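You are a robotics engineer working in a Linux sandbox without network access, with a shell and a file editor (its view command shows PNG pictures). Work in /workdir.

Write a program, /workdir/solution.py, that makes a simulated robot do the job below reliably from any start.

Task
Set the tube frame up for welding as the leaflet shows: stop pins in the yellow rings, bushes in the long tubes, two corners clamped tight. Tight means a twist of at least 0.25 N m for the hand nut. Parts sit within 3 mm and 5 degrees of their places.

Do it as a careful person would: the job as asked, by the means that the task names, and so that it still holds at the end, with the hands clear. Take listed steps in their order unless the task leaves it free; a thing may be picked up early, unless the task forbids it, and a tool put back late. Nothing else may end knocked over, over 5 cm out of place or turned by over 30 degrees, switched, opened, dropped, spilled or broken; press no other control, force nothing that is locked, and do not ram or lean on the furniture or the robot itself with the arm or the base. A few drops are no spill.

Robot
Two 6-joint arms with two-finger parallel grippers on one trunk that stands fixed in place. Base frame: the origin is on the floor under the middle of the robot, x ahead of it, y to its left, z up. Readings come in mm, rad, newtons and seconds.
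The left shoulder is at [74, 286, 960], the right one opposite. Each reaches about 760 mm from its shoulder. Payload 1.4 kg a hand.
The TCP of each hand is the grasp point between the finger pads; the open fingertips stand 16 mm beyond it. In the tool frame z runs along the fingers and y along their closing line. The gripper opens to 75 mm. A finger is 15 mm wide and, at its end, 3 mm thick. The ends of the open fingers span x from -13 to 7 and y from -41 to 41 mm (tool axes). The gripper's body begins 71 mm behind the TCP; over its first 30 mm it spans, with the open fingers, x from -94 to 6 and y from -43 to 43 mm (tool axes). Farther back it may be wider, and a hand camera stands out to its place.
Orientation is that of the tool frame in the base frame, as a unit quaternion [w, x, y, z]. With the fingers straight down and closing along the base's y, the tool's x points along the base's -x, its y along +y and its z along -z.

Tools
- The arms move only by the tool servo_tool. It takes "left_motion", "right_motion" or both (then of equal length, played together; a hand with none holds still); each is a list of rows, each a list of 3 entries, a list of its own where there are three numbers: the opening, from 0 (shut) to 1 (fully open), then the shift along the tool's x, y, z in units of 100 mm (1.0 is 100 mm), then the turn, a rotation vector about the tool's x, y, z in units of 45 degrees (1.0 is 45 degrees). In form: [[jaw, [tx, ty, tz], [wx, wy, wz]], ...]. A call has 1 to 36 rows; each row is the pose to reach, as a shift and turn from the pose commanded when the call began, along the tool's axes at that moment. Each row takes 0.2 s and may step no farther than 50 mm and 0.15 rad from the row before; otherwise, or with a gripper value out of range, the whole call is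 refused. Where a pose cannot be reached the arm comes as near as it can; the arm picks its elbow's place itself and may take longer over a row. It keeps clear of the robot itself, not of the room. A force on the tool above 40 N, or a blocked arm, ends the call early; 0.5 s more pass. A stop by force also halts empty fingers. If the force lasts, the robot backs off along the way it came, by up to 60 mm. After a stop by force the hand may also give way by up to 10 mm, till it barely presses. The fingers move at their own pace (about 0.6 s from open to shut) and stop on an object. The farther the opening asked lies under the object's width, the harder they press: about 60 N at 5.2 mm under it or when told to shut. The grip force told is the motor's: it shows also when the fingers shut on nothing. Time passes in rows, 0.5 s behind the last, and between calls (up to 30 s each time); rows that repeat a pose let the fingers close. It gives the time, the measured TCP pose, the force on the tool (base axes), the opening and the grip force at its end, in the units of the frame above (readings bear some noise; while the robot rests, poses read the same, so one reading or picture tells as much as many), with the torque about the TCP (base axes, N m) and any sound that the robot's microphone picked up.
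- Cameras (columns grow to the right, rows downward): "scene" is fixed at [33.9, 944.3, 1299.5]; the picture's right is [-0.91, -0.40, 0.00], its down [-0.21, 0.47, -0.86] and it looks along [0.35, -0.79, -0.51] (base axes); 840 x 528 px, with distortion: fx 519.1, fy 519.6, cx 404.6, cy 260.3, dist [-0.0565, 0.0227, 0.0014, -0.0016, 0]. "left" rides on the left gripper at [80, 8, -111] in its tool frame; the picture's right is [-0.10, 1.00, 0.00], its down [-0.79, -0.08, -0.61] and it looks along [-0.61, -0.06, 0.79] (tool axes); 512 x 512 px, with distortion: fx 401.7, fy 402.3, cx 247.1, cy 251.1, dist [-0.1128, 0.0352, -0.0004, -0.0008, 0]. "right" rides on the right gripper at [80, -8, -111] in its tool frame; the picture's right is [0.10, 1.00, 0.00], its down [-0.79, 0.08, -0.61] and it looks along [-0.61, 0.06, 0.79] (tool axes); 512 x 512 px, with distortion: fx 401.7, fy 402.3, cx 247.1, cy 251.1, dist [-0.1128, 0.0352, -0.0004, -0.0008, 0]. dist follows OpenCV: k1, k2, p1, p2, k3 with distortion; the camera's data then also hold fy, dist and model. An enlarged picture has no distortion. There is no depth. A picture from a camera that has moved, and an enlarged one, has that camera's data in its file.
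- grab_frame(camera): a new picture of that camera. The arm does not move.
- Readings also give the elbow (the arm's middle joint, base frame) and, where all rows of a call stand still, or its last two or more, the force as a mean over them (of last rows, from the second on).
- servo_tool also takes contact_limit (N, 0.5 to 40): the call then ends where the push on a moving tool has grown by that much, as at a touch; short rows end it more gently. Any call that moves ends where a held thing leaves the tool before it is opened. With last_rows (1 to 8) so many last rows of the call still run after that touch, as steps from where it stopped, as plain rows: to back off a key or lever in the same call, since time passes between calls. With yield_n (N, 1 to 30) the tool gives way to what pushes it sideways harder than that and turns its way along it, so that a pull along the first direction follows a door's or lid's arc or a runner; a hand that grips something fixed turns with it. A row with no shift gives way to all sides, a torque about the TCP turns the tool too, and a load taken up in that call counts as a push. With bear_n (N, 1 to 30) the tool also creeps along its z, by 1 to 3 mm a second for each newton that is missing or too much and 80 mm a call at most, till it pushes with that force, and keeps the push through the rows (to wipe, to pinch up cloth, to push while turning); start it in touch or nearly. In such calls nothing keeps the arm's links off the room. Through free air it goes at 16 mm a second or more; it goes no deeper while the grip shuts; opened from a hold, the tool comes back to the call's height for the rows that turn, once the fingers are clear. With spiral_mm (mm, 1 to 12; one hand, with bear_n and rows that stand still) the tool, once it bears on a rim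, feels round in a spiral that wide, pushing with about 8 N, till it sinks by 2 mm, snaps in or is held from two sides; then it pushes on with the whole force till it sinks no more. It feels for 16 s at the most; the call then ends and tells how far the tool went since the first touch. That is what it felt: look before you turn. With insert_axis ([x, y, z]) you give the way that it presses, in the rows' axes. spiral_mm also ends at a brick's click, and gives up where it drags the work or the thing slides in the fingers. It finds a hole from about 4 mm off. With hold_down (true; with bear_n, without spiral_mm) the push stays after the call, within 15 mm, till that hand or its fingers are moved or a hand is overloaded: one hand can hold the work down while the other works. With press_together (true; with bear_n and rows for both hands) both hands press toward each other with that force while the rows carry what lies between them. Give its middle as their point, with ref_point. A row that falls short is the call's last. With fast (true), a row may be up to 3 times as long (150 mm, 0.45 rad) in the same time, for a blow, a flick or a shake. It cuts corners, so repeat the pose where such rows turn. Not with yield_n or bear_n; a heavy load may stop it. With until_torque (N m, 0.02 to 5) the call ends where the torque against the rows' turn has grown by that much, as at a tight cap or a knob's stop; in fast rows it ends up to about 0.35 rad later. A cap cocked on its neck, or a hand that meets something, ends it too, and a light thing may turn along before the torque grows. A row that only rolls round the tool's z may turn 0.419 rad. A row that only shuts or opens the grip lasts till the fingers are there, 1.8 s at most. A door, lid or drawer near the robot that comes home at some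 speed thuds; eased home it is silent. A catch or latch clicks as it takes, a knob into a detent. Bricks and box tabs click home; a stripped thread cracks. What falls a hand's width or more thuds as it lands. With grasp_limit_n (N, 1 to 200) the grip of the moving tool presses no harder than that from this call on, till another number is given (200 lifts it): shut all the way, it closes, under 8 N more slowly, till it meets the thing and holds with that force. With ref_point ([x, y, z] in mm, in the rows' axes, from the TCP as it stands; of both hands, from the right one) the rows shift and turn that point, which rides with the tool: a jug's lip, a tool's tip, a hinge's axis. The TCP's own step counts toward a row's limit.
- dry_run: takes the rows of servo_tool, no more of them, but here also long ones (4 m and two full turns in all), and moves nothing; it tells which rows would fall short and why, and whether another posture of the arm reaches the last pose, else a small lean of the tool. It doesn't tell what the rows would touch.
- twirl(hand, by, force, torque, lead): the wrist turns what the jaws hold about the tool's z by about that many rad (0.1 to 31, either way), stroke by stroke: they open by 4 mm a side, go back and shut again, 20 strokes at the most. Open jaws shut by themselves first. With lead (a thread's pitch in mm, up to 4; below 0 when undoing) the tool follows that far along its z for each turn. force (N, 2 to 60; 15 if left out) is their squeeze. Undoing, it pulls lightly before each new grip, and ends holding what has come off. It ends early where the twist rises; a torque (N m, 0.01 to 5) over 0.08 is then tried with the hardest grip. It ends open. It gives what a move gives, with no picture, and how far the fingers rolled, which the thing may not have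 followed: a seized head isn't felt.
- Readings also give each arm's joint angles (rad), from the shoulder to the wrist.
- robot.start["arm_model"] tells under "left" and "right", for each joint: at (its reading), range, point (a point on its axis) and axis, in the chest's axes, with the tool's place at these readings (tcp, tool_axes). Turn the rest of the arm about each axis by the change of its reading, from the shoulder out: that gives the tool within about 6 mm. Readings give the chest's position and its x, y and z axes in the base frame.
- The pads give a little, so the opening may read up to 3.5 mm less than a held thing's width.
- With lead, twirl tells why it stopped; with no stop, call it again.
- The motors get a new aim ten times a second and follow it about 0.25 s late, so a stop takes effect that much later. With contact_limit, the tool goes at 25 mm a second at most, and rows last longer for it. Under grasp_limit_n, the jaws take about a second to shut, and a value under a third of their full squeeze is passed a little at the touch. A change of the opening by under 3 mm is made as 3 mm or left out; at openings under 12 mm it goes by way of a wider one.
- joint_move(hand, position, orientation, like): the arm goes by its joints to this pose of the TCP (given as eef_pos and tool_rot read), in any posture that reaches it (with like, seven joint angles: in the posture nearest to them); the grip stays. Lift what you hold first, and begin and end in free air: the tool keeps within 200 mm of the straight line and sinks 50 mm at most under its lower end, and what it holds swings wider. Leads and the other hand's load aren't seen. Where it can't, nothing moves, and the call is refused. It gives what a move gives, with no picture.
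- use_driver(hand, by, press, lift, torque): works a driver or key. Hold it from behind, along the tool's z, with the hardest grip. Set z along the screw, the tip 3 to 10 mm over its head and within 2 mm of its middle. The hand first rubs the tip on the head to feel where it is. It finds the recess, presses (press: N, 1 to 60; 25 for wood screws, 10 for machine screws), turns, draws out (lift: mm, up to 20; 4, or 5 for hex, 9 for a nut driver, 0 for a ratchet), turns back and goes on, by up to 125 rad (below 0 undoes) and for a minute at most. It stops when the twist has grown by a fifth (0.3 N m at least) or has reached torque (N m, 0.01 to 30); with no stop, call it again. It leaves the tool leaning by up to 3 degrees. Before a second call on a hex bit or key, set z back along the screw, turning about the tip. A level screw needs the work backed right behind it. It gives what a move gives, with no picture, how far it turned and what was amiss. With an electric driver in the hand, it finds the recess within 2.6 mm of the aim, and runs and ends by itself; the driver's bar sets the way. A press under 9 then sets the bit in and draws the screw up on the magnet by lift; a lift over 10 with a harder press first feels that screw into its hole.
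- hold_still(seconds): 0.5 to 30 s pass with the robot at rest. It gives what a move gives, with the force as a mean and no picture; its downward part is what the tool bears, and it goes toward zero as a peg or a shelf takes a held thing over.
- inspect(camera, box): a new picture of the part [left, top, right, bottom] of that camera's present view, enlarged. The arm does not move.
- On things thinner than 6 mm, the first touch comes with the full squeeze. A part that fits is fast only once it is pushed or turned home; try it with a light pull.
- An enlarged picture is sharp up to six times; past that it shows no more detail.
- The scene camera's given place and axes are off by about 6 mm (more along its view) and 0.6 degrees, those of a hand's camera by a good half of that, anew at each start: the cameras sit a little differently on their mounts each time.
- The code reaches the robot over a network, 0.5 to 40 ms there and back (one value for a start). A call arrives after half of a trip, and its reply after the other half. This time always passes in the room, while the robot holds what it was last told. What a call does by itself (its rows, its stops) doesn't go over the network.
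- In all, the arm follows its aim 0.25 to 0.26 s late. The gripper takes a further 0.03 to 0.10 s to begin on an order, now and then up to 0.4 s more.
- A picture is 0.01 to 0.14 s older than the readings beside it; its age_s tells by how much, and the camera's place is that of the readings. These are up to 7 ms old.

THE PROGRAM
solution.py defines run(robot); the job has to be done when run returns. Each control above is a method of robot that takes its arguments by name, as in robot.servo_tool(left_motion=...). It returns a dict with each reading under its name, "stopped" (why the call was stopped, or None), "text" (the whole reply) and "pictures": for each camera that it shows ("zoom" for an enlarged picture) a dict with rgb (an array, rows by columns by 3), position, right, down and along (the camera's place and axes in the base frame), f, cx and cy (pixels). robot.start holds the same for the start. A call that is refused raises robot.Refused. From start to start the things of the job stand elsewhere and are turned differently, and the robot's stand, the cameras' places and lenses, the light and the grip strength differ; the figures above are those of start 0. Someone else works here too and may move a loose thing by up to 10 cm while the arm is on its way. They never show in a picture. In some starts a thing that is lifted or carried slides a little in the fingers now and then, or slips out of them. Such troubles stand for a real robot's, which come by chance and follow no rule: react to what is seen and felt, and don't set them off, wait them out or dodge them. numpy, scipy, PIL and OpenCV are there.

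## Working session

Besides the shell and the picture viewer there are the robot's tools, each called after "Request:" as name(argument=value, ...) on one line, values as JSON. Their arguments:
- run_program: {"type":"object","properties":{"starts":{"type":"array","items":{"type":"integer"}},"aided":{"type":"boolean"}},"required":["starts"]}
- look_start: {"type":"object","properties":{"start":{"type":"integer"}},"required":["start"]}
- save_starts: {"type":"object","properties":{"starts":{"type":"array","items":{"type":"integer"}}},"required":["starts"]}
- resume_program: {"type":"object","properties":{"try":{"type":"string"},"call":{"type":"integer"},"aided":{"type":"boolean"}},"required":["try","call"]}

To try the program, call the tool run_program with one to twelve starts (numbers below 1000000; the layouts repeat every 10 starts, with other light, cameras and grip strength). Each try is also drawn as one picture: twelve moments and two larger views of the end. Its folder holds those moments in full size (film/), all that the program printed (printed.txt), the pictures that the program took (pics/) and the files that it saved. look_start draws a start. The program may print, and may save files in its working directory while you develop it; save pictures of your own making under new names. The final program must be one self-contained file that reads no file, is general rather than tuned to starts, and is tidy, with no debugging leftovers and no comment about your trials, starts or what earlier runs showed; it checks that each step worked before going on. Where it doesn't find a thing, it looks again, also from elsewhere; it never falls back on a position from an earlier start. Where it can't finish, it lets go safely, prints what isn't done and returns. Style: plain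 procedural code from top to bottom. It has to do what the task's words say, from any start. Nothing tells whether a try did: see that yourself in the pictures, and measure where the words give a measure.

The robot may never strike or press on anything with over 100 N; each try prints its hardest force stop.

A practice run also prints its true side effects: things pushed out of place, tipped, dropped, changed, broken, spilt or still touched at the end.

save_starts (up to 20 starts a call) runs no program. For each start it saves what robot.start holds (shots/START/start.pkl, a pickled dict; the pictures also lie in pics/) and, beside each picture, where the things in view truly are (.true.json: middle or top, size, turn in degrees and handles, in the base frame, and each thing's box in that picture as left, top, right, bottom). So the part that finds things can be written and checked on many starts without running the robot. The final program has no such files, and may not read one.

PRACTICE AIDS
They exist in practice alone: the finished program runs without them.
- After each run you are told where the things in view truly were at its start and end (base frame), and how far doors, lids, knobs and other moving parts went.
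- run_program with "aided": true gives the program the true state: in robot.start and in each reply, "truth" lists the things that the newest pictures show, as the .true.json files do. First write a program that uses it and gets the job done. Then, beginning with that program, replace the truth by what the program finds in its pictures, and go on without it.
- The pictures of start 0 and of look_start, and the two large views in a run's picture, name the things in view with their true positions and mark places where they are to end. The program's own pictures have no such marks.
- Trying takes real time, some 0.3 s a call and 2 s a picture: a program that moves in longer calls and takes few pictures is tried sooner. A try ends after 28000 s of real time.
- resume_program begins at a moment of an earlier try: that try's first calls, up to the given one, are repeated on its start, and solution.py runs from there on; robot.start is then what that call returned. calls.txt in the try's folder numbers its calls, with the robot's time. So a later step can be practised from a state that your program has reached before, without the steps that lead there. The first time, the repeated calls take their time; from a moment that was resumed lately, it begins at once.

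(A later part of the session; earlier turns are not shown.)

Request:
run_program(starts=[150,151,152,153,154,155,156,157,158,159])

```text
start 150: the program ran to its end; ended at 1863 s after 1015 calls; force stops 0; side effects: none; picture: runs/040_start150/film.png
truly, at the start (base frame, mm): stop pin middle [313.0, -107.0, 760.0], turned 51.0 degrees; stop pin middle [700.0, -170.0, 760.0], turned -135.0 degrees; stop pin middle [505.0, -374.0, 760.0], turned 91.0 degrees; stop pin middle [496.0, -248.0, 760.0], turned -127.0 degrees; stop pin middle [686.0, -276.0, 760.0], turned -146.0 degrees; stop pin middle [398.0, -315.0, 760.0], turned 119.0 degrees; stop pin middle [555.0, -397.0, 752.0], turned -180.0 degrees; stop pin middle [667.0, -241.0, 752.0], turned 90.0 degrees; long tube middle [477.0, 293.0, 752.0], turned 0.0 degrees; long tube middle [587.0, 356.0, 752.0], turned 5.0 degrees; short tube middle [377.0, 566.0, 752.0], turned -14.0 degrees; short tube middle [575.0, 445.0, 752.0], turned -11.0 degrees; bronze bush middle [625.0, -454.0, 759.0], turned 106.0 degrees; clamp bar middle [490.0, -158.0, 747.0], turned -106.0 degrees; thick washer middle [740.0, -374.0, 744.0], turned -96.0 degrees; bronze bush middle [642.0, -334.0, 751.0], turned 84.0 degrees
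truly, at the end (base frame, mm): stop pin middle [380.0, 0.0, 775.0], turned 171.0 degrees; stop pin middle [580.0, 1.0, 775.0], turned -76.0 degrees; stop pin middle [530.0, -50.0, 775.0], turned 72.0 degrees; stop pin middle [430.0, -50.0, 775.0], turned -162.0 degrees; stop pin middle [580.0, 200.0, 775.0], turned -142.0 degrees; long tube middle [556.0, 101.0, 786.0], turned 90.0 degrees; long tube middle [405.0, 100.0, 786.0], turned -90.0 degrees; short tube middle [481.0, 226.0, 786.0], turned 180.0 degrees; short tube middle [481.0, -24.0, 786.0], turned 0.0 degrees; bronze bush middle [405.0, 100.0, 794.0], turned 116.0 degrees; clamp bar middle [530.0, 0.0, 806.0], turned -135.0 degrees; bronze bush middle [556.0, 101.0, 794.0], turned 97.0 degrees; clamp bar middle [430.0, 199.0, 806.0], turned 44.0 degrees; thick washer middle [530.0, 1.0, 817.0], turned 2.0 degrees; hand nut middle [530.0, 0.0, 837.0], turned 41.0 degrees

start 151: the program ran to its end; ended at 1605 s after 911 calls; force stops 0; side effects: none; picture: runs/040_start151/film.png
truly, at the start (base frame, mm): stop pin middle [541.0, -132.0, 760.0], turned -175.0 degrees; stop pin middle [216.0, -325.0, 760.0], turned -23.0 degrees; stop pin middle [246.0, -605.0, 760.0], turned -60.0 degrees; stop pin middle [360.0, -517.0, 760.0], turned 117.0 degrees; stop pin middle [393.0, -661.0, 760.0], turned -72.0 degrees; stop pin middle [545.0, -694.0, 760.0], turned -104.0 degrees; stop pin middle [310.0, -542.0, 760.0], turned -137.0 degrees; stop pin middle [396.0, -530.0, 752.0], turned 111.0 degrees; long tube middle [414.0, 91.0, 752.0], turned 180.0 degrees; long tube middle [380.0, 19.0, 752.0], turned -5.0 degrees; short tube middle [440.0, 312.0, 752.0], turned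 -137.0 degrees; short tube middle [500.0, 167.0, 752.0], turned -21.0 degrees; bronze bush middle [597.0, -565.0, 759.0], turned -21.0 degrees; clamp bar middle [434.0, -753.0, 747.0], turned -110.0 degrees; thick washer middle [337.0, -719.0, 744.0], turned -161.0 degrees; bronze bush middle [301.0, -398.0, 759.0], turned -28.0 degrees
truly, at the end (base frame, mm): stop pin middle [480.0, -100.0, 775.0], turned 4.0 degrees; stop pin middle [280.0, -100.0, 775.0], turned -42.0 degrees; stop pin middle [280.0, -300.0, 775.0], turned 70.0 degrees; stop pin middle [330.0, -350.0, 775.0], turned 118.0 degrees; stop pin middle [480.0, -300.0, 775.0], turned -2.0 degrees; stop pin middle [430.0, -50.0, 775.0], turned -64.0 degrees; stop pin middle [430.0, -350.0, 775.0], turned -87.0 degrees; stop pin middle [330.0, -50.0, 775.0], turned -94.0 degrees; long tube middle [456.0, -200.0, 786.0], turned 90.0 degrees; long tube middle [305.0, -200.0, 786.0], turned -90.0 degrees; short tube middle [379.0, -75.0, 786.0], turned 180.0 degrees; short tube middle [380.0, -325.0, 786.0], turned 0.0 degrees; bronze bush middle [456.0, -200.0, 794.0], turned -1.0 degrees; clamp bar middle [331.0, -100.0, 806.0], turned -135.0 degrees; thick washer middle [330.0, -100.0, 817.0], turned 44.0 degrees; bronze bush middle [305.0, -200.0, 794.0], turned 53.0 degrees

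start 152: the program ran to its end; ended at 2011 s after 1127 calls; force stops 0; side effects: none; picture: runs/040_start152/film.png
truly, at the start (base frame, mm): stop pin middle [509.0, -140.0, 760.0], turned 172.0 degrees; stop pin middle [340.0, -217.0, 760.0], turned 169.0 degrees; stop pin middle [490.0, -321.0, 760.0], turned -172.0 degrees; stop pin middle [441.0, -304.0, 760.0], turned 7.0 degrees; stop pin middle [481.0, -388.0, 760.0], turned 37.0 degrees; stop pin middle [700.0, -324.0, 760.0], turned 19.0 degrees; stop pin middle [782.0, -404.0, 752.0], turned -12.0 degrees; stop pin middle [464.0, -218.0, 760.0], turned 141.0 degrees; long tube middle [589.0, 331.0, 752.0], turned 179.0 degrees; long tube middle [506.0, 276.0, 752.0], turned -5.0 degrees; short tube middle [658.0, 474.0, 752.0], turned -177.0 degrees; short tube middle [431.0, 433.0, 752.0], turned 34.0 degrees; bronze bush middle [537.0, -367.0, 759.0], turned 8.0 degrees; clamp bar middle [571.0, -502.0, 747.0], turned -80.0 degrees; thick washer middle [473.0, -446.0, 744.0], turned 20.0 degrees; bronze bush middle [520.0, -275.0, 759.0], turned -34.0 degrees
truly, at the end (base frame, mm): stop pin middle [480.0, 201.0, 775.0], turned -59.0 degrees; stop pin middle [430.0, -50.0, 775.0], turned 50.0 degrees; stop pin middle [430.0, 150.0, 775.0], turned 127.0 degrees; stop pin middle [630.0, -50.0, 775.0], turned 137.0 degrees; stop pin middle [580.0, 201.0, 775.0], turned 48.0 degrees; stop pin middle [630.0, 151.0, 775.0], turned -166.0 degrees; stop pin middle [480.0, -100.0, 775.0], turned 34.0 degrees; long tube middle [605.0, 50.0, 786.0], turned 90.0 degrees; long tube middle [454.0, 51.0, 786.0], turned -90.0 degrees; short tube middle [530.0, 176.0, 786.0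], turned 180.0 degrees; short tube middle [529.0, -76.0, 786.0], turned 0.0 degrees; bronze bush middle [605.0, 50.0, 794.0], turned 87.0 degrees; clamp bar middle [480.0, 150.0, 806.0], turned 46.0 degrees; thick washer middle [580.0, -50.0, 817.0], turned -25.0 degrees; bronze bush middle [454.0, 51.0, 794.0], turned -35.0 degrees; clamp bar middle [580.0, -50.0, 806.0], turned 45.0 degrees

start 153: the program ran to its end; ended at 1783 s after 1024 calls; force stops 0; side effects: none; picture: runs/040_start153/film.png
truly, at the start (base frame, mm): stop pin middle [448.0, -357.0, 760.0], turned -162.0 degrees; stop pin middle [510.0, -303.0, 760.0], turned -128.0 degrees; stop pin middle [674.0, 5.0, 752.0], turned -41.0 degrees; stop pin middle [652.0, -94.0, 760.0], turned -24.0 degrees; stop pin middle [311.0, -222.0, 760.0], turned 37.0 degrees; stop pin middle [534.0, -395.0, 752.0], turned 87.0 degrees; stop pin middle [697.0, -362.0, 760.0], turned 70.0 degrees; stop pin middle [359.0, -209.0, 760.0], turned 72.0 degrees; long tube middle [459.0, 391.0, 752.0], turned -179.0 degrees; long tube middle [526.0, 315.0, 752.0], turned 2.0 degrees; short tube middle [551.0, 597.0, 752.0], turned -61.0 degrees; short tube middle [367.0, 445.0, 752.0], turned 0.0 degrees; bronze bush middle [754.0, -277.0, 759.0], turned 136.0 degrees; clamp bar middle [714.0, -190.0, 747.0], turned -99.0 degrees; thick washer middle [642.0, -39.0, 744.0], turned 34.0 degrees; bronze bush middle [697.0, -414.0, 759.0], turned 98.0 degrees
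truly, at the end (base frame, mm): stop pin middle [380.0, 0.0, 775.0], turned -129.0 degrees; stop pin middle [530.0, 250.0, 775.0], turned -146.0 degrees; stop pin middle [430.0, 250.0, 775.0], turned 30.0 degrees; stop pin middle [580.0, 200.0, 775.0], turned -91.0 degrees; stop pin middle [380.0, 200.0, 775.0], turned 110.0 degrees; stop pin middle [430.0, -50.0, 775.0], turned 152.0 degrees; long tube middle [556.0, 101.0, 786.0], turned 90.0 degrees; long tube middle [405.0, 100.0, 786.0], turned -90.0 degrees; short tube middle [481.0, 226.0, 786.0], turned -180.0 degrees; short tube middle [480.0, -25.0, 786.0], turned 0.0 degrees; bronze bush middle [555.0, 101.0, 794.0], turned 165.0 degrees; clamp bar middle [430.0, 200.0, 806.0], turned -134.0 degrees; bronze bush middle [405.0, 100.0, 794.0], turned 107.0 degrees; clamp bar middle [530.0, 0.0, 806.0], turned 45.0 degrees; thick washer middle [430.0, 200.0, 817.0], turned 17.0 degrees; hand nut middle [430.0, 200.0, 837.0], turned 71.0 degrees

start 154: the program ran to its end; ended at 2059 s after 1152 calls; force stops 0; side effects: none; picture: runs/040_start154/film.png
truly, at the start (base frame, mm): stop pin middle [331.0, -110.0, 760.0], turned 149.0 degrees; stop pin middle [457.0, -152.0, 760.0], turned -166.0 degrees; stop pin middle [731.0, -215.0, 760.0], turned 78.0 degrees; stop pin middle [502.0, -226.0, 760.0], turned 99.0 degrees; stop pin middle [381.0, -185.0, 760.0], turned 133.0 degrees; stop pin middle [391.0, -318.0, 760.0], turned 66.0 degrees; stop pin middle [725.0, -298.0, 760.0], turned 126.0 degrees; stop pin middle [741.0, -395.0, 760.0], turned -59.0 degrees; long tube middle [522.0, 345.0, 752.0], turned -178.0 degrees; long tube middle [492.0, 292.0, 752.0],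 turned -3.0 degrees; short tube middle [618.0, 530.0, 752.0], turned 142.0 degrees; short tube middle [569.0, 428.0, 752.0], turned 177.0 degrees; bronze bush middle [501.0, -319.0, 759.0], turned -170.0 degrees; clamp bar middle [593.0, -466.0, 747.0], turned 178.0 degrees; thick washer middle [357.0, -304.0, 744.0], turned -52.0 degrees; bronze bush middle [475.0, -391.0, 759.0], turned 107.0 degrees
truly, at the end (base frame, mm): stop pin middle [430.0, -50.0, 775.0], turned 8.0 degrees; stop pin middle [580.0, 200.0, 775.0], turned 89.0 degrees; stop pin middle [430.0, 150.0, 775.0], turned -166.0 degrees; stop pin middle [630.0, -50.0, 775.0], turned 155.0 degrees; stop pin middle [480.0, 200.0, 775.0], turned 145.0 degrees; stop pin middle [630.0, 150.0, 775.0], turned -99.0 degrees; long tube middle [605.0, 50.0, 786.0], turned 90.0 degrees; long tube middle [455.0, 49.0, 786.0], turned -90.0 degrees; short tube middle [530.0, -76.0, 786.0], turned 0.0 degrees; short tube middle [530.0, 175.0, 786.0], turned -180.0 degrees; bronze bush middle [456.0, 50.0, 794.0], turned 160.0 degrees; clamp bar middle [480.0, 150.0, 806.0], turned -135.0 degrees; thick washer middle [480.0, 150.0, 817.0], turned -67.0 degrees; bronze bush middle [604.0, 50.0, 794.0], turned -123.0 degrees; clamp bar middle [580.0, -50.0, 806.0], turned -135.0 degrees; thick washer middle [580.0, -50.0, 817.0], turned -121.0 degrees

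start 155: the program ran to its end; ended at 1674 s after 899 calls; force stops 0; side effects: none; picture: runs/040_start155/film.png
truly, at the start (base frame, mm): stop pin middle [449.0, -218.0, 760.0], turned -72.0 degrees; stop pin middle [333.0, -377.0, 760.0], turned -75.0 degrees; stop pin middle [345.0, -235.0, 760.0], turned -64.0 degrees; stop pin middle [633.0, -187.0, 760.0], turned 34.0 degrees; stop pin middle [499.0, -239.0, 771.0], turned -79.0 degrees; stop pin middle [493.0, -440.0, 760.0], turned 39.0 degrees; stop pin middle [446.0, -139.0, 760.0], turned 104.0 degrees; stop pin middle [281.0, -167.0, 760.0], turned 87.0 degrees; long tube middle [406.0, 398.0, 752.0], turned -178.0 degrees; long tube middle [405.0, 298.0, 752.0], turned -1.0 degrees; short tube middle [360.0, 624.0, 752.0], turned 68.0 degrees; short tube middle [325.0, 488.0, 752.0], turned 14.0 degrees; bronze bush middle [295.0, -293.0, 759.0], turned -103.0 degrees; clamp bar middle [270.0, -43.0, 747.0], turned 114.0 degrees; thick washer middle [408.0, -298.0, 744.0], turned -156.0 degrees; bronze bush middle [492.0, -101.0, 751.0], turned 151.0 degrees
truly, at the end (base frame, mm): stop pin middle [380.0, 250.0, 775.0], turned -45.0 degrees; stop pin middle [330.0, 201.0, 775.0], turned -124.0 degrees; stop pin middle [530.0, 200.0, 775.0], turned 65.0 degrees; stop pin middle [530.0, 0.0, 775.0], turned -179.0 degrees; stop pin middle [480.0, 251.0, 775.0], turned -51.0 degrees; stop pin middle [330.0, 0.0, 775.0], turned -13.0 degrees; long tube middle [505.0, 99.0, 786.0], turned 90.0 degrees; long tube middle [355.0, 99.0, 786.0], turned -90.0 degrees; short tube middle [431.0, 225.0, 786.0], turned -180.0 degrees; short tube middle [430.0, -25.0, 786.0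], turned 0.0 degrees; bronze bush middle [356.0, 99.0, 794.0], turned 58.0 degrees; clamp bar middle [380.0, 200.0, 806.0], turned -134.0 degrees; thick washer middle [380.0, 200.0, 817.0], turned -12.0 degrees; bronze bush middle [505.0, 99.0, 794.0], turned 62.0 degrees; clamp bar middle [480.0, 0.0, 806.0], turned 45.0 degrees; hand nut middle [380.0, 200.0, 837.0], turned -45.0 degrees

start 156: the program ran to its end; ended at 2043 s after 1160 calls; force stops 0; side effects: none; picture: runs/040_start156/film.png
truly, at the start (base frame, mm): stop pin middle [638.0, 63.0, 760.0], turned -24.0 degrees; stop pin middle [554.0, -98.0, 760.0], turned 65.0 degrees; stop pin middle [392.0, -213.0, 760.0], turned -82.0 degrees; stop pin middle [385.0, -296.0, 760.0], turned 139.0 degrees; stop pin middle [415.0, -132.0, 760.0], turned 97.0 degrees; stop pin middle [451.0, -289.0, 760.0], turned 95.0 degrees; stop pin middle [650.0, -195.0, 760.0], turned 143.0 degrees; stop pin middle [658.0, -419.0, 760.0], turned -109.0 degrees; long tube middle [519.0, 406.0, 752.0], turned 175.0 degrees; long tube middle [524.0, 316.0, 752.0], turned 2.0 degrees; short tube middle [525.0, 623.0, 752.0], turned 81.0 degrees; short tube middle [456.0, 477.0, 752.0], turned -5.0 degrees; bronze bush middle [540.0, -435.0, 759.0], turned 66.0 degrees; clamp bar middle [322.0, -9.0, 747.0], turned -88.0 degrees; thick washer middle [420.0, -375.0, 744.0], turned 135.0 degrees; bronze bush middle [296.0, -100.0, 759.0], turned -104.0 degrees
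truly, at the end (base frame, mm): stop pin middle [580.0, 0.0, 775.0], turned -6.0 degrees; stop pin middle [530.0, 250.0, 775.0], turned 123.0 degrees; stop pin middle [580.0, 200.0, 775.0], turned -129.0 degrees; stop pin middle [380.0, 0.0, 775.0], turned 9.0 degrees; stop pin middle [380.0, 200.0, 775.0], turned -178.0 degrees; stop pin middle [430.0, 250.0, 775.0], turned -110.0 degrees; long tube middle [556.0, 99.0, 786.0], turned 90.0 degrees; long tube middle [404.0, 100.0, 786.0], turned -90.0 degrees; short tube middle [481.0, 225.0, 786.0], turned -180.0 degrees; short tube middle [481.0, -26.0, 786.0], turned 0.0 degrees; bronze bush middle [556.0, 99.0, 794.0], turned -173.0 degrees; clamp bar middle [431.0, 200.0, 806.0], turned 45.0 degrees; thick washer middle [430.0, 200.0, 817.0], turned -110.0 degrees; bronze bush middle [404.0, 100.0, 794.0], turned -8.0 degrees; clamp bar middle [530.0, 0.0, 806.0], turned 45.0 degrees; thick washer middle [530.0, 0.0, 817.0], turned 113.0 degrees

start 157: the program ran to its end; ended at 1644 s after 903 calls; force stops 0; side effects: none; picture: runs/040_start157/film.png
truly, at the start (base frame, mm): stop pin middle [247.0, -394.0, 760.0], turned -19.0 degrees; stop pin middle [356.0, -661.0, 760.0], turned -71.0 degrees; stop pin middle [534.0, -337.0, 760.0], turned 28.0 degrees; stop pin middle [514.0, -714.0, 760.0], turned -91.0 degrees; stop pin middle [562.0, -536.0, 760.0], turned 1.0 degrees; stop pin middle [292.0, -533.0, 760.0], turned 142.0 degrees; stop pin middle [459.0, -719.0, 760.0], turned -111.0 degrees; stop pin middle [291.0, -603.0, 760.0], turned 104.0 degrees; long tube middle [404.0, 310.0, 752.0], turned 176.0 degrees; long tube middle [401.0, 30.0, 752.0], turned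 8.0 degrees; short tube middle [394.0, 229.0, 752.0], turned -171.0 degrees; short tube middle [522.0, 139.0, 752.0], turned -156.0 degrees; bronze bush middle [587.0, -474.0, 759.0], turned -78.0 degrees; clamp bar middle [397.0, -446.0, 747.0], turned 79.0 degrees; thick washer middle [651.0, -578.0, 744.0], turned -103.0 degrees; bronze bush middle [256.0, -474.0, 759.0], turned -100.0 degrees
truly, at the end (base frame, mm): stop pin middle [330.0, -350.0, 775.0], turned -89.0 degrees; stop pin middle [280.0, -100.0, 775.0], turned 79.0 degrees; stop pin middle [480.0, -300.0, 775.0], turned -2.0 degrees; stop pin middle [330.0, -50.0, 775.0], turned 49.0 degrees; stop pin middle [480.0, -99.0, 775.0], turned 30.0 degrees; stop pin middle [430.0, -350.0, 775.0], turned 92.0 degrees; stop pin middle [430.0, -50.0, 775.0], turned -91.0 degrees; stop pin middle [280.0, -300.0, 775.0], turned 85.0 degrees; long tube middle [305.0, -200.0, 786.0], turned -90.0 degrees; long tube middle [456.0, -200.0, 786.0], turned 90.0 degrees; short tube middle [380.0, -325.0, 786.0], turned 0.0 degrees; short tube middle [381.0, -75.0, 786.0], turned 180.0 degrees; bronze bush middle [456.0, -200.0, 794.0], turned -58.0 degrees; clamp bar middle [431.0, -300.0, 806.0], turned -134.0 degrees; thick washer middle [330.0, -100.0, 817.0], turned -29.0 degrees; bronze bush middle [305.0, -200.0, 794.0], turned -110.0 degrees

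start 158: the program ran to its end; ended at 1936 s after 1083 calls; force stops 0; side effects: none; picture: runs/040_start158/film.png
truly, at the start (base frame, mm): stop pin middle [372.0, -256.0, 760.0], turned -11.0 degrees; stop pin middle [425.0, -102.0, 760.0], turned -160.0 degrees; stop pin middle [314.0, -175.0, 760.0], turned -16.0 degrees; stop pin middle [447.0, -381.0, 760.0], turned -17.0 degrees; stop pin middle [403.0, -302.0, 760.0], turned -80.0 degrees; stop pin middle [301.0, -340.0, 760.0], turned -153.0 degrees; stop pin middle [514.0, -281.0, 760.0], turned -29.0 degrees; stop pin middle [697.0, -244.0, 760.0], turned -164.0 degrees; long tube middle [599.0, 395.0, 752.0], turned -179.0 degrees; long tube middle [400.0, 322.0, 752.0], turned 172.0 degrees; short tube middle [547.0, 581.0, 752.0], turned -53.0 degrees; short tube middle [373.0, 471.0, 752.0], turned 0.0 degrees; bronze bush middle [753.0, -397.0, 759.0], turned -97.0 degrees; clamp bar middle [473.0, -197.0, 747.0], turned -87.0 degrees; thick washer middle [318.0, -385.0, 744.0], turned 25.0 degrees; bronze bush middle [428.0, -217.0, 759.0], turned 9.0 degrees
truly, at the end (base frame, mm): stop pin middle [380.0, 200.0, 775.0], turned -3.0 degrees; stop pin middle [380.0, 0.0, 775.0], turned -146.0 degrees; stop pin middle [580.0, 200.0, 775.0], turned 113.0 degrees; stop pin middle [580.0, 0.0, 775.0], turned -170.0 degrees; stop pin middle [430.0, 250.0, 775.0], turned -79.0 degrees; stop pin middle [530.0, 251.0, 775.0], turned -170.0 degrees; long tube middle [404.0, 100.0, 786.0], turned -90.0 degrees; long tube middle [555.0, 100.0, 786.0], turned 90.0 degrees; short tube middle [482.0, 225.0, 786.0], turned -180.0 degrees; short tube middle [479.0, -25.0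, 786.0], turned 0.0 degrees; bronze bush middle [555.0, 100.0, 794.0], turned -17.0 degrees; clamp bar middle [530.0, 0.0, 806.0], turned -135.0 degrees; thick washer middle [530.0, 1.0, 817.0], turned 173.0 degrees; bronze bush middle [404.0, 100.0, 794.0], turned -71.0 degrees; clamp bar middle [429.0, 200.0, 806.0], turned -135.0 degrees; thick washer middle [430.0, 200.0, 817.0], turned 62.0 degrees

start 159: the program ran to its end; ended at 1928 s after 1080 calls; force stops 0; side effects: none; picture: runs/040_start159/film.png
truly, at the start (base frame, mm): stop pin middle [520.0, -458.0, 760.0], turned 2.0 degrees; stop pin middle [496.0, -189.0, 760.0], turned 128.0 degrees; stop pin middle [489.0, -412.0, 760.0], turned 50.0 degrees; stop pin middle [472.0, -352.0, 760.0], turned 117.0 degrees; stop pin middle [342.0, -142.0, 760.0], turned -132.0 degrees; stop pin middle [595.0, -461.0, 760.0], turned -125.0 degrees; stop pin middle [615.0, -142.0, 760.0], turned 91.0 degrees; stop pin middle [536.0, -375.0, 752.0], turned 90.0 degrees; long tube middle [532.0, 359.0, 752.0], turned -5.0 degrees; long tube middle [544.0, 271.0, 752.0], turned -7.0 degrees; short tube middle [571.0, 510.0, 752.0], turned -76.0 degrees; short tube middle [398.0, 521.0, 752.0], turned 90.0 degrees; bronze bush middle [680.0, -78.0, 759.0], turned 126.0 degrees; clamp bar middle [756.0, -348.0, 747.0], turned 6.0 degrees; thick washer middle [371.0, -277.0, 744.0], turned -162.0 degrees; bronze bush middle [612.0, -511.0, 759.0], turned -166.0 degrees
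truly, at the end (base frame, mm): stop pin middle [430.0, 150.0, 775.0], turned 163.0 degrees; stop pin middle [630.0, 150.0, 775.0], turned -87.0 degrees; stop pin middle [430.0, -50.0, 775.0], turned -131.0 degrees; stop pin middle [630.0, -50.0, 775.0], turned -56.0 degrees; stop pin middle [480.0, 201.0, 775.0], turned 31.0 degrees; stop pin middle [580.0, 201.0, 775.0], turned -141.0 degrees; long tube middle [605.0, 49.0, 786.0], turned 90.0 degrees; long tube middle [454.0, 50.0, 786.0], turned -90.0 degrees; short tube middle [530.0, 176.0, 786.0], turned 180.0 degrees; short tube middle [530.0, -75.0, 786.0], turned 0.0 degrees; bronze bush middle [605.0, 49.0, 794.0], turned 136.0 degrees; clamp bar middle [579.0, -50.0, 806.0], turned 44.0 degrees; thick washer middle [580.0, -49.0, 817.0], turned -178.0 degrees; bronze bush middle [454.0, 51.0, 794.0], turned -136.0 degrees; clamp bar middle [480.0, 150.0, 806.0], turned -135.0 degrees; thick washer middle [480.0, 151.0, 817.0], turned -137.0 degrees
```

```bash
cd /workdir; for d in runs/040_*; do echo "$d printed: $(wc -c < $d/printed.txt) $(cmp $d/solution.py solution.py && echo same)"; done; python3 - <<'E'
from PIL import Image, ImageDraw
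import glob,os
W=380
for name,starts in (('a',range(150,155)),('b',range(155,160))):
    im=Image.new('RGB',(W*5,W*4))
    for c,s in enumerate(starts):
        fs=sorted(glob.glob(f'runs/040_start{s}/pics/*.png'),key=lambda f:int(os.path.basename(f).split('_')[0]))[-4:]
        for r,f in enumerate(fs):
            a=Image.open(f).convert('RGB').resize((W,W),Image.LANCZOS)
            ImageDraw.Draw(a).text((3,3),f'{s} '+os.path.basename(f),fill=(255,255,0))
            im.paste(a,(c*W,r*W))
    im.save(f'/tmp/m{name}.png')
E
```

```text
runs/040_start150 printed: 0 same
runs/040_start151 printed: 0 same
runs/040_start152 printed: 0 same
runs/040_start153 printed: 0 same
runs/040_start154 printed: 0 same
runs/040_start155 printed: 0 same
runs/040_start156 printed: 0 same
runs/040_start157 printed: 0 same
runs/040_start158 printed: 0 same
runs/040_start159 printed: 0 same
```

View /tmp/ma.png

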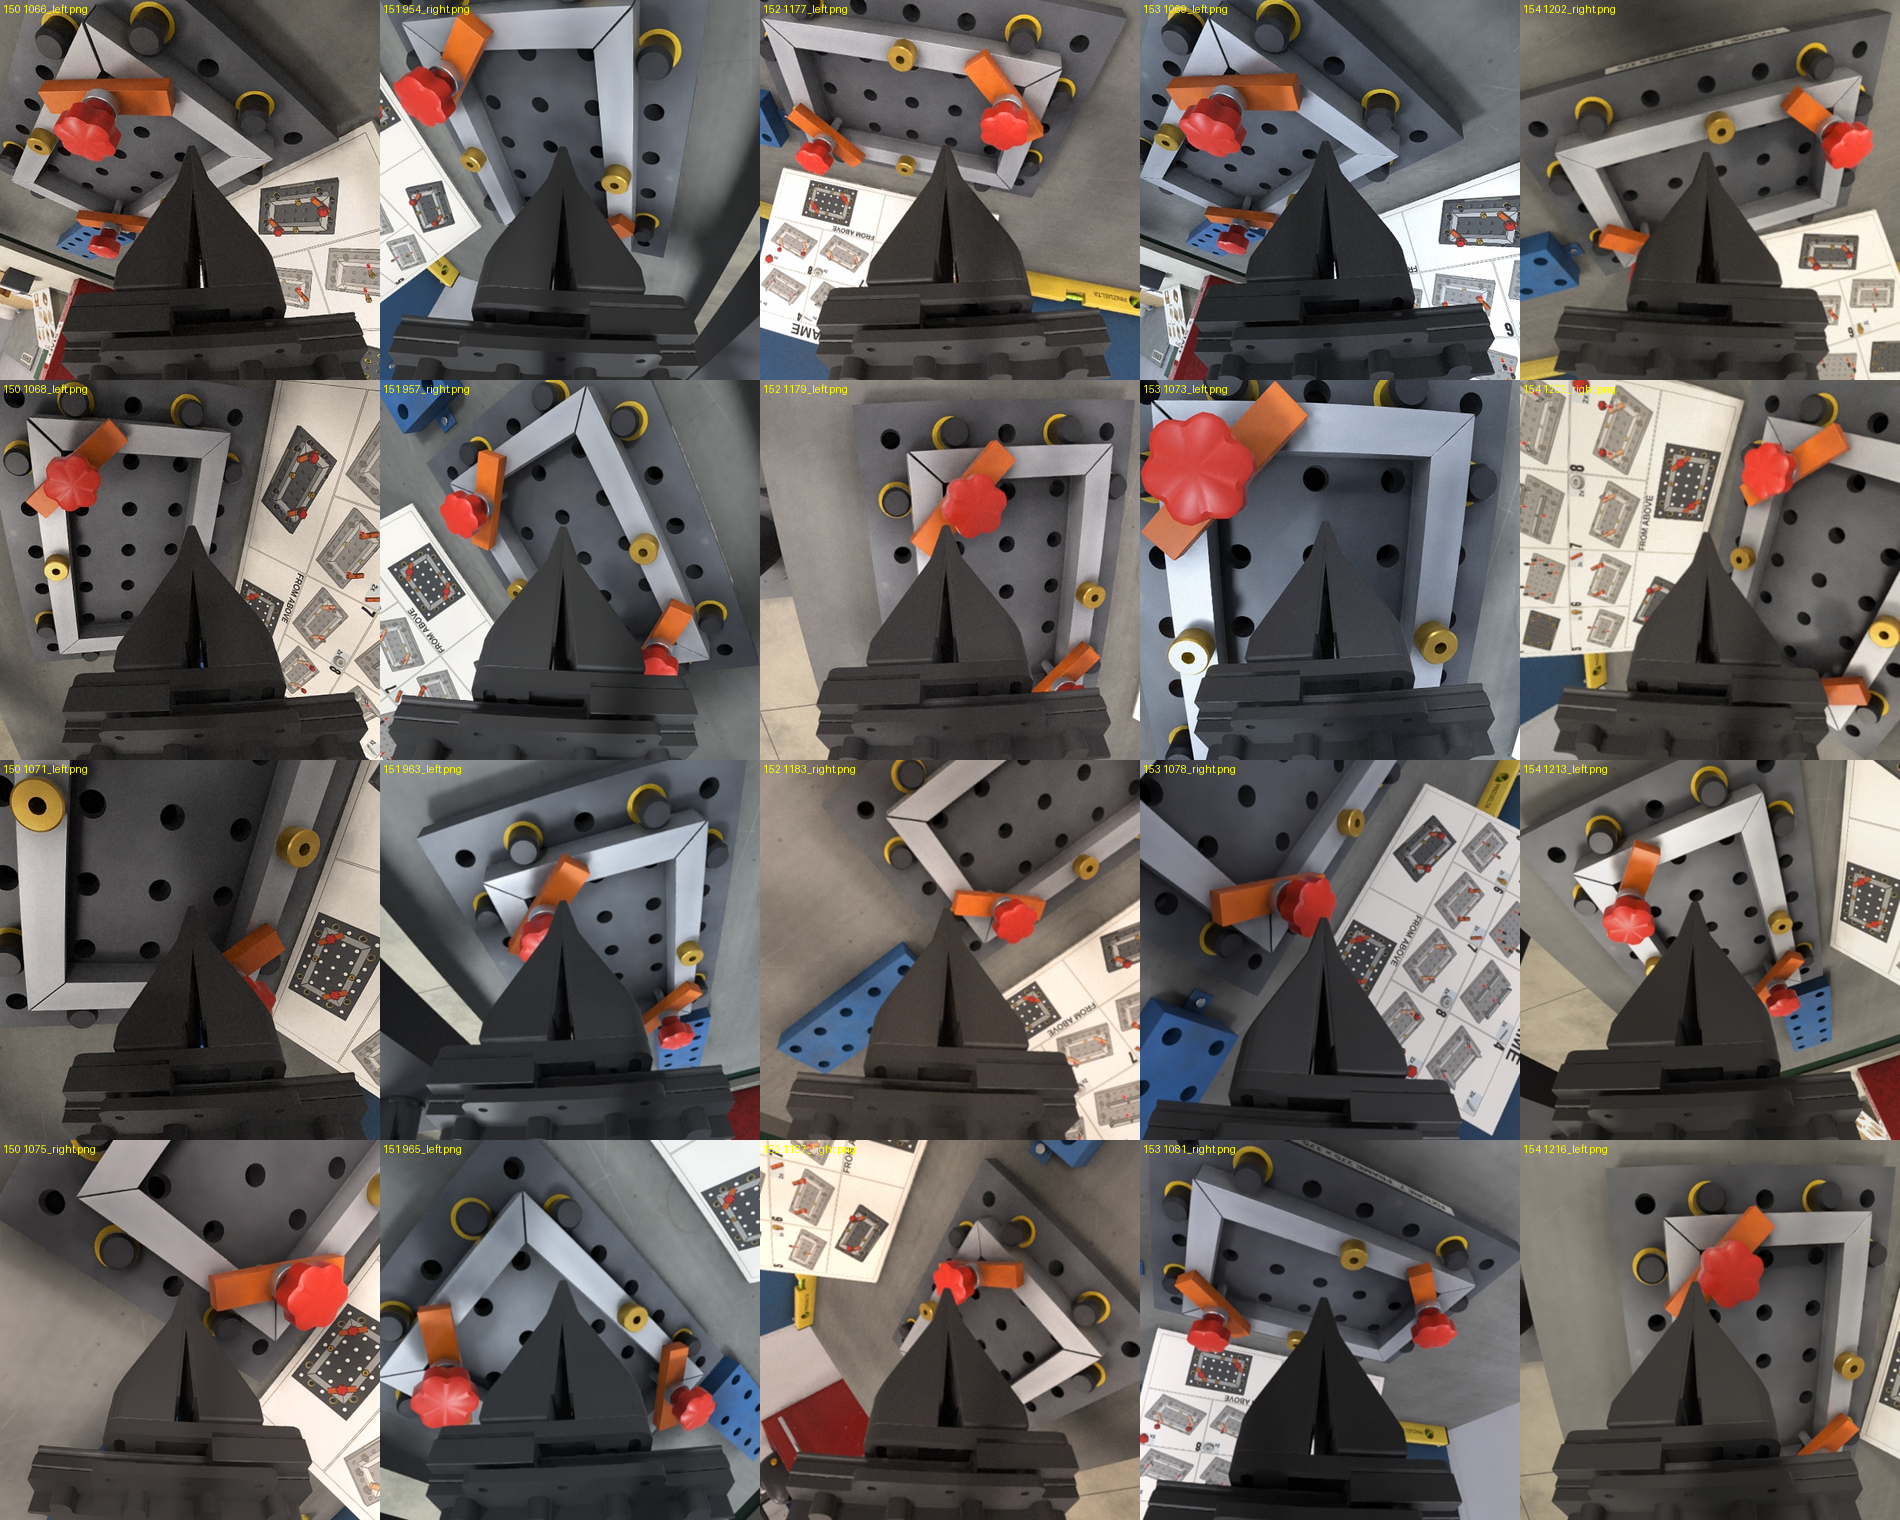

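View /tmp/mb.png

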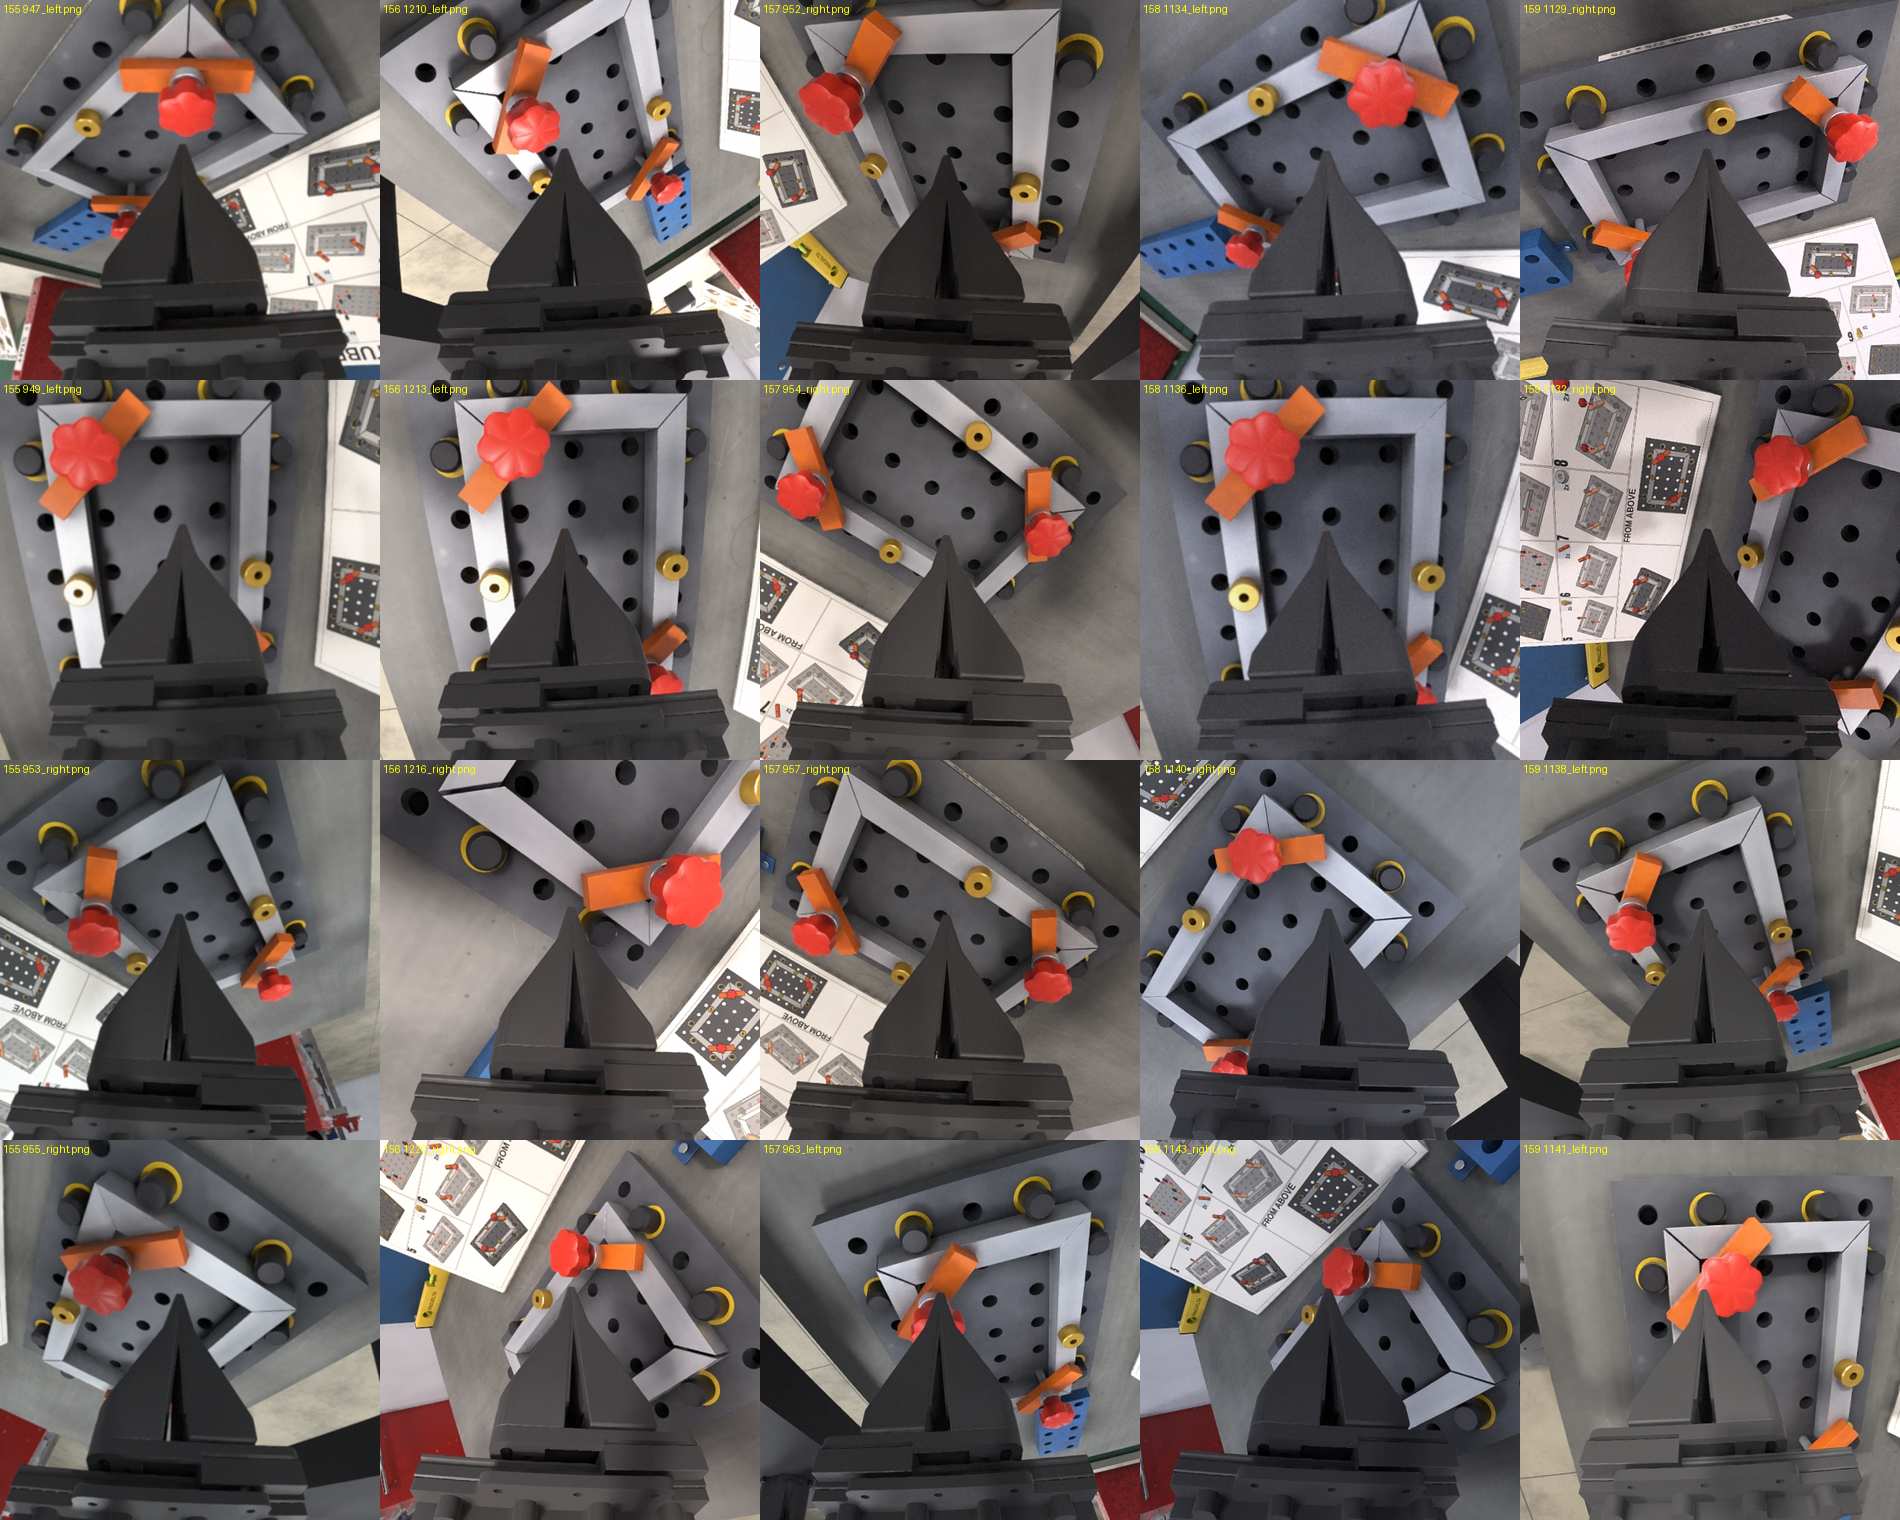

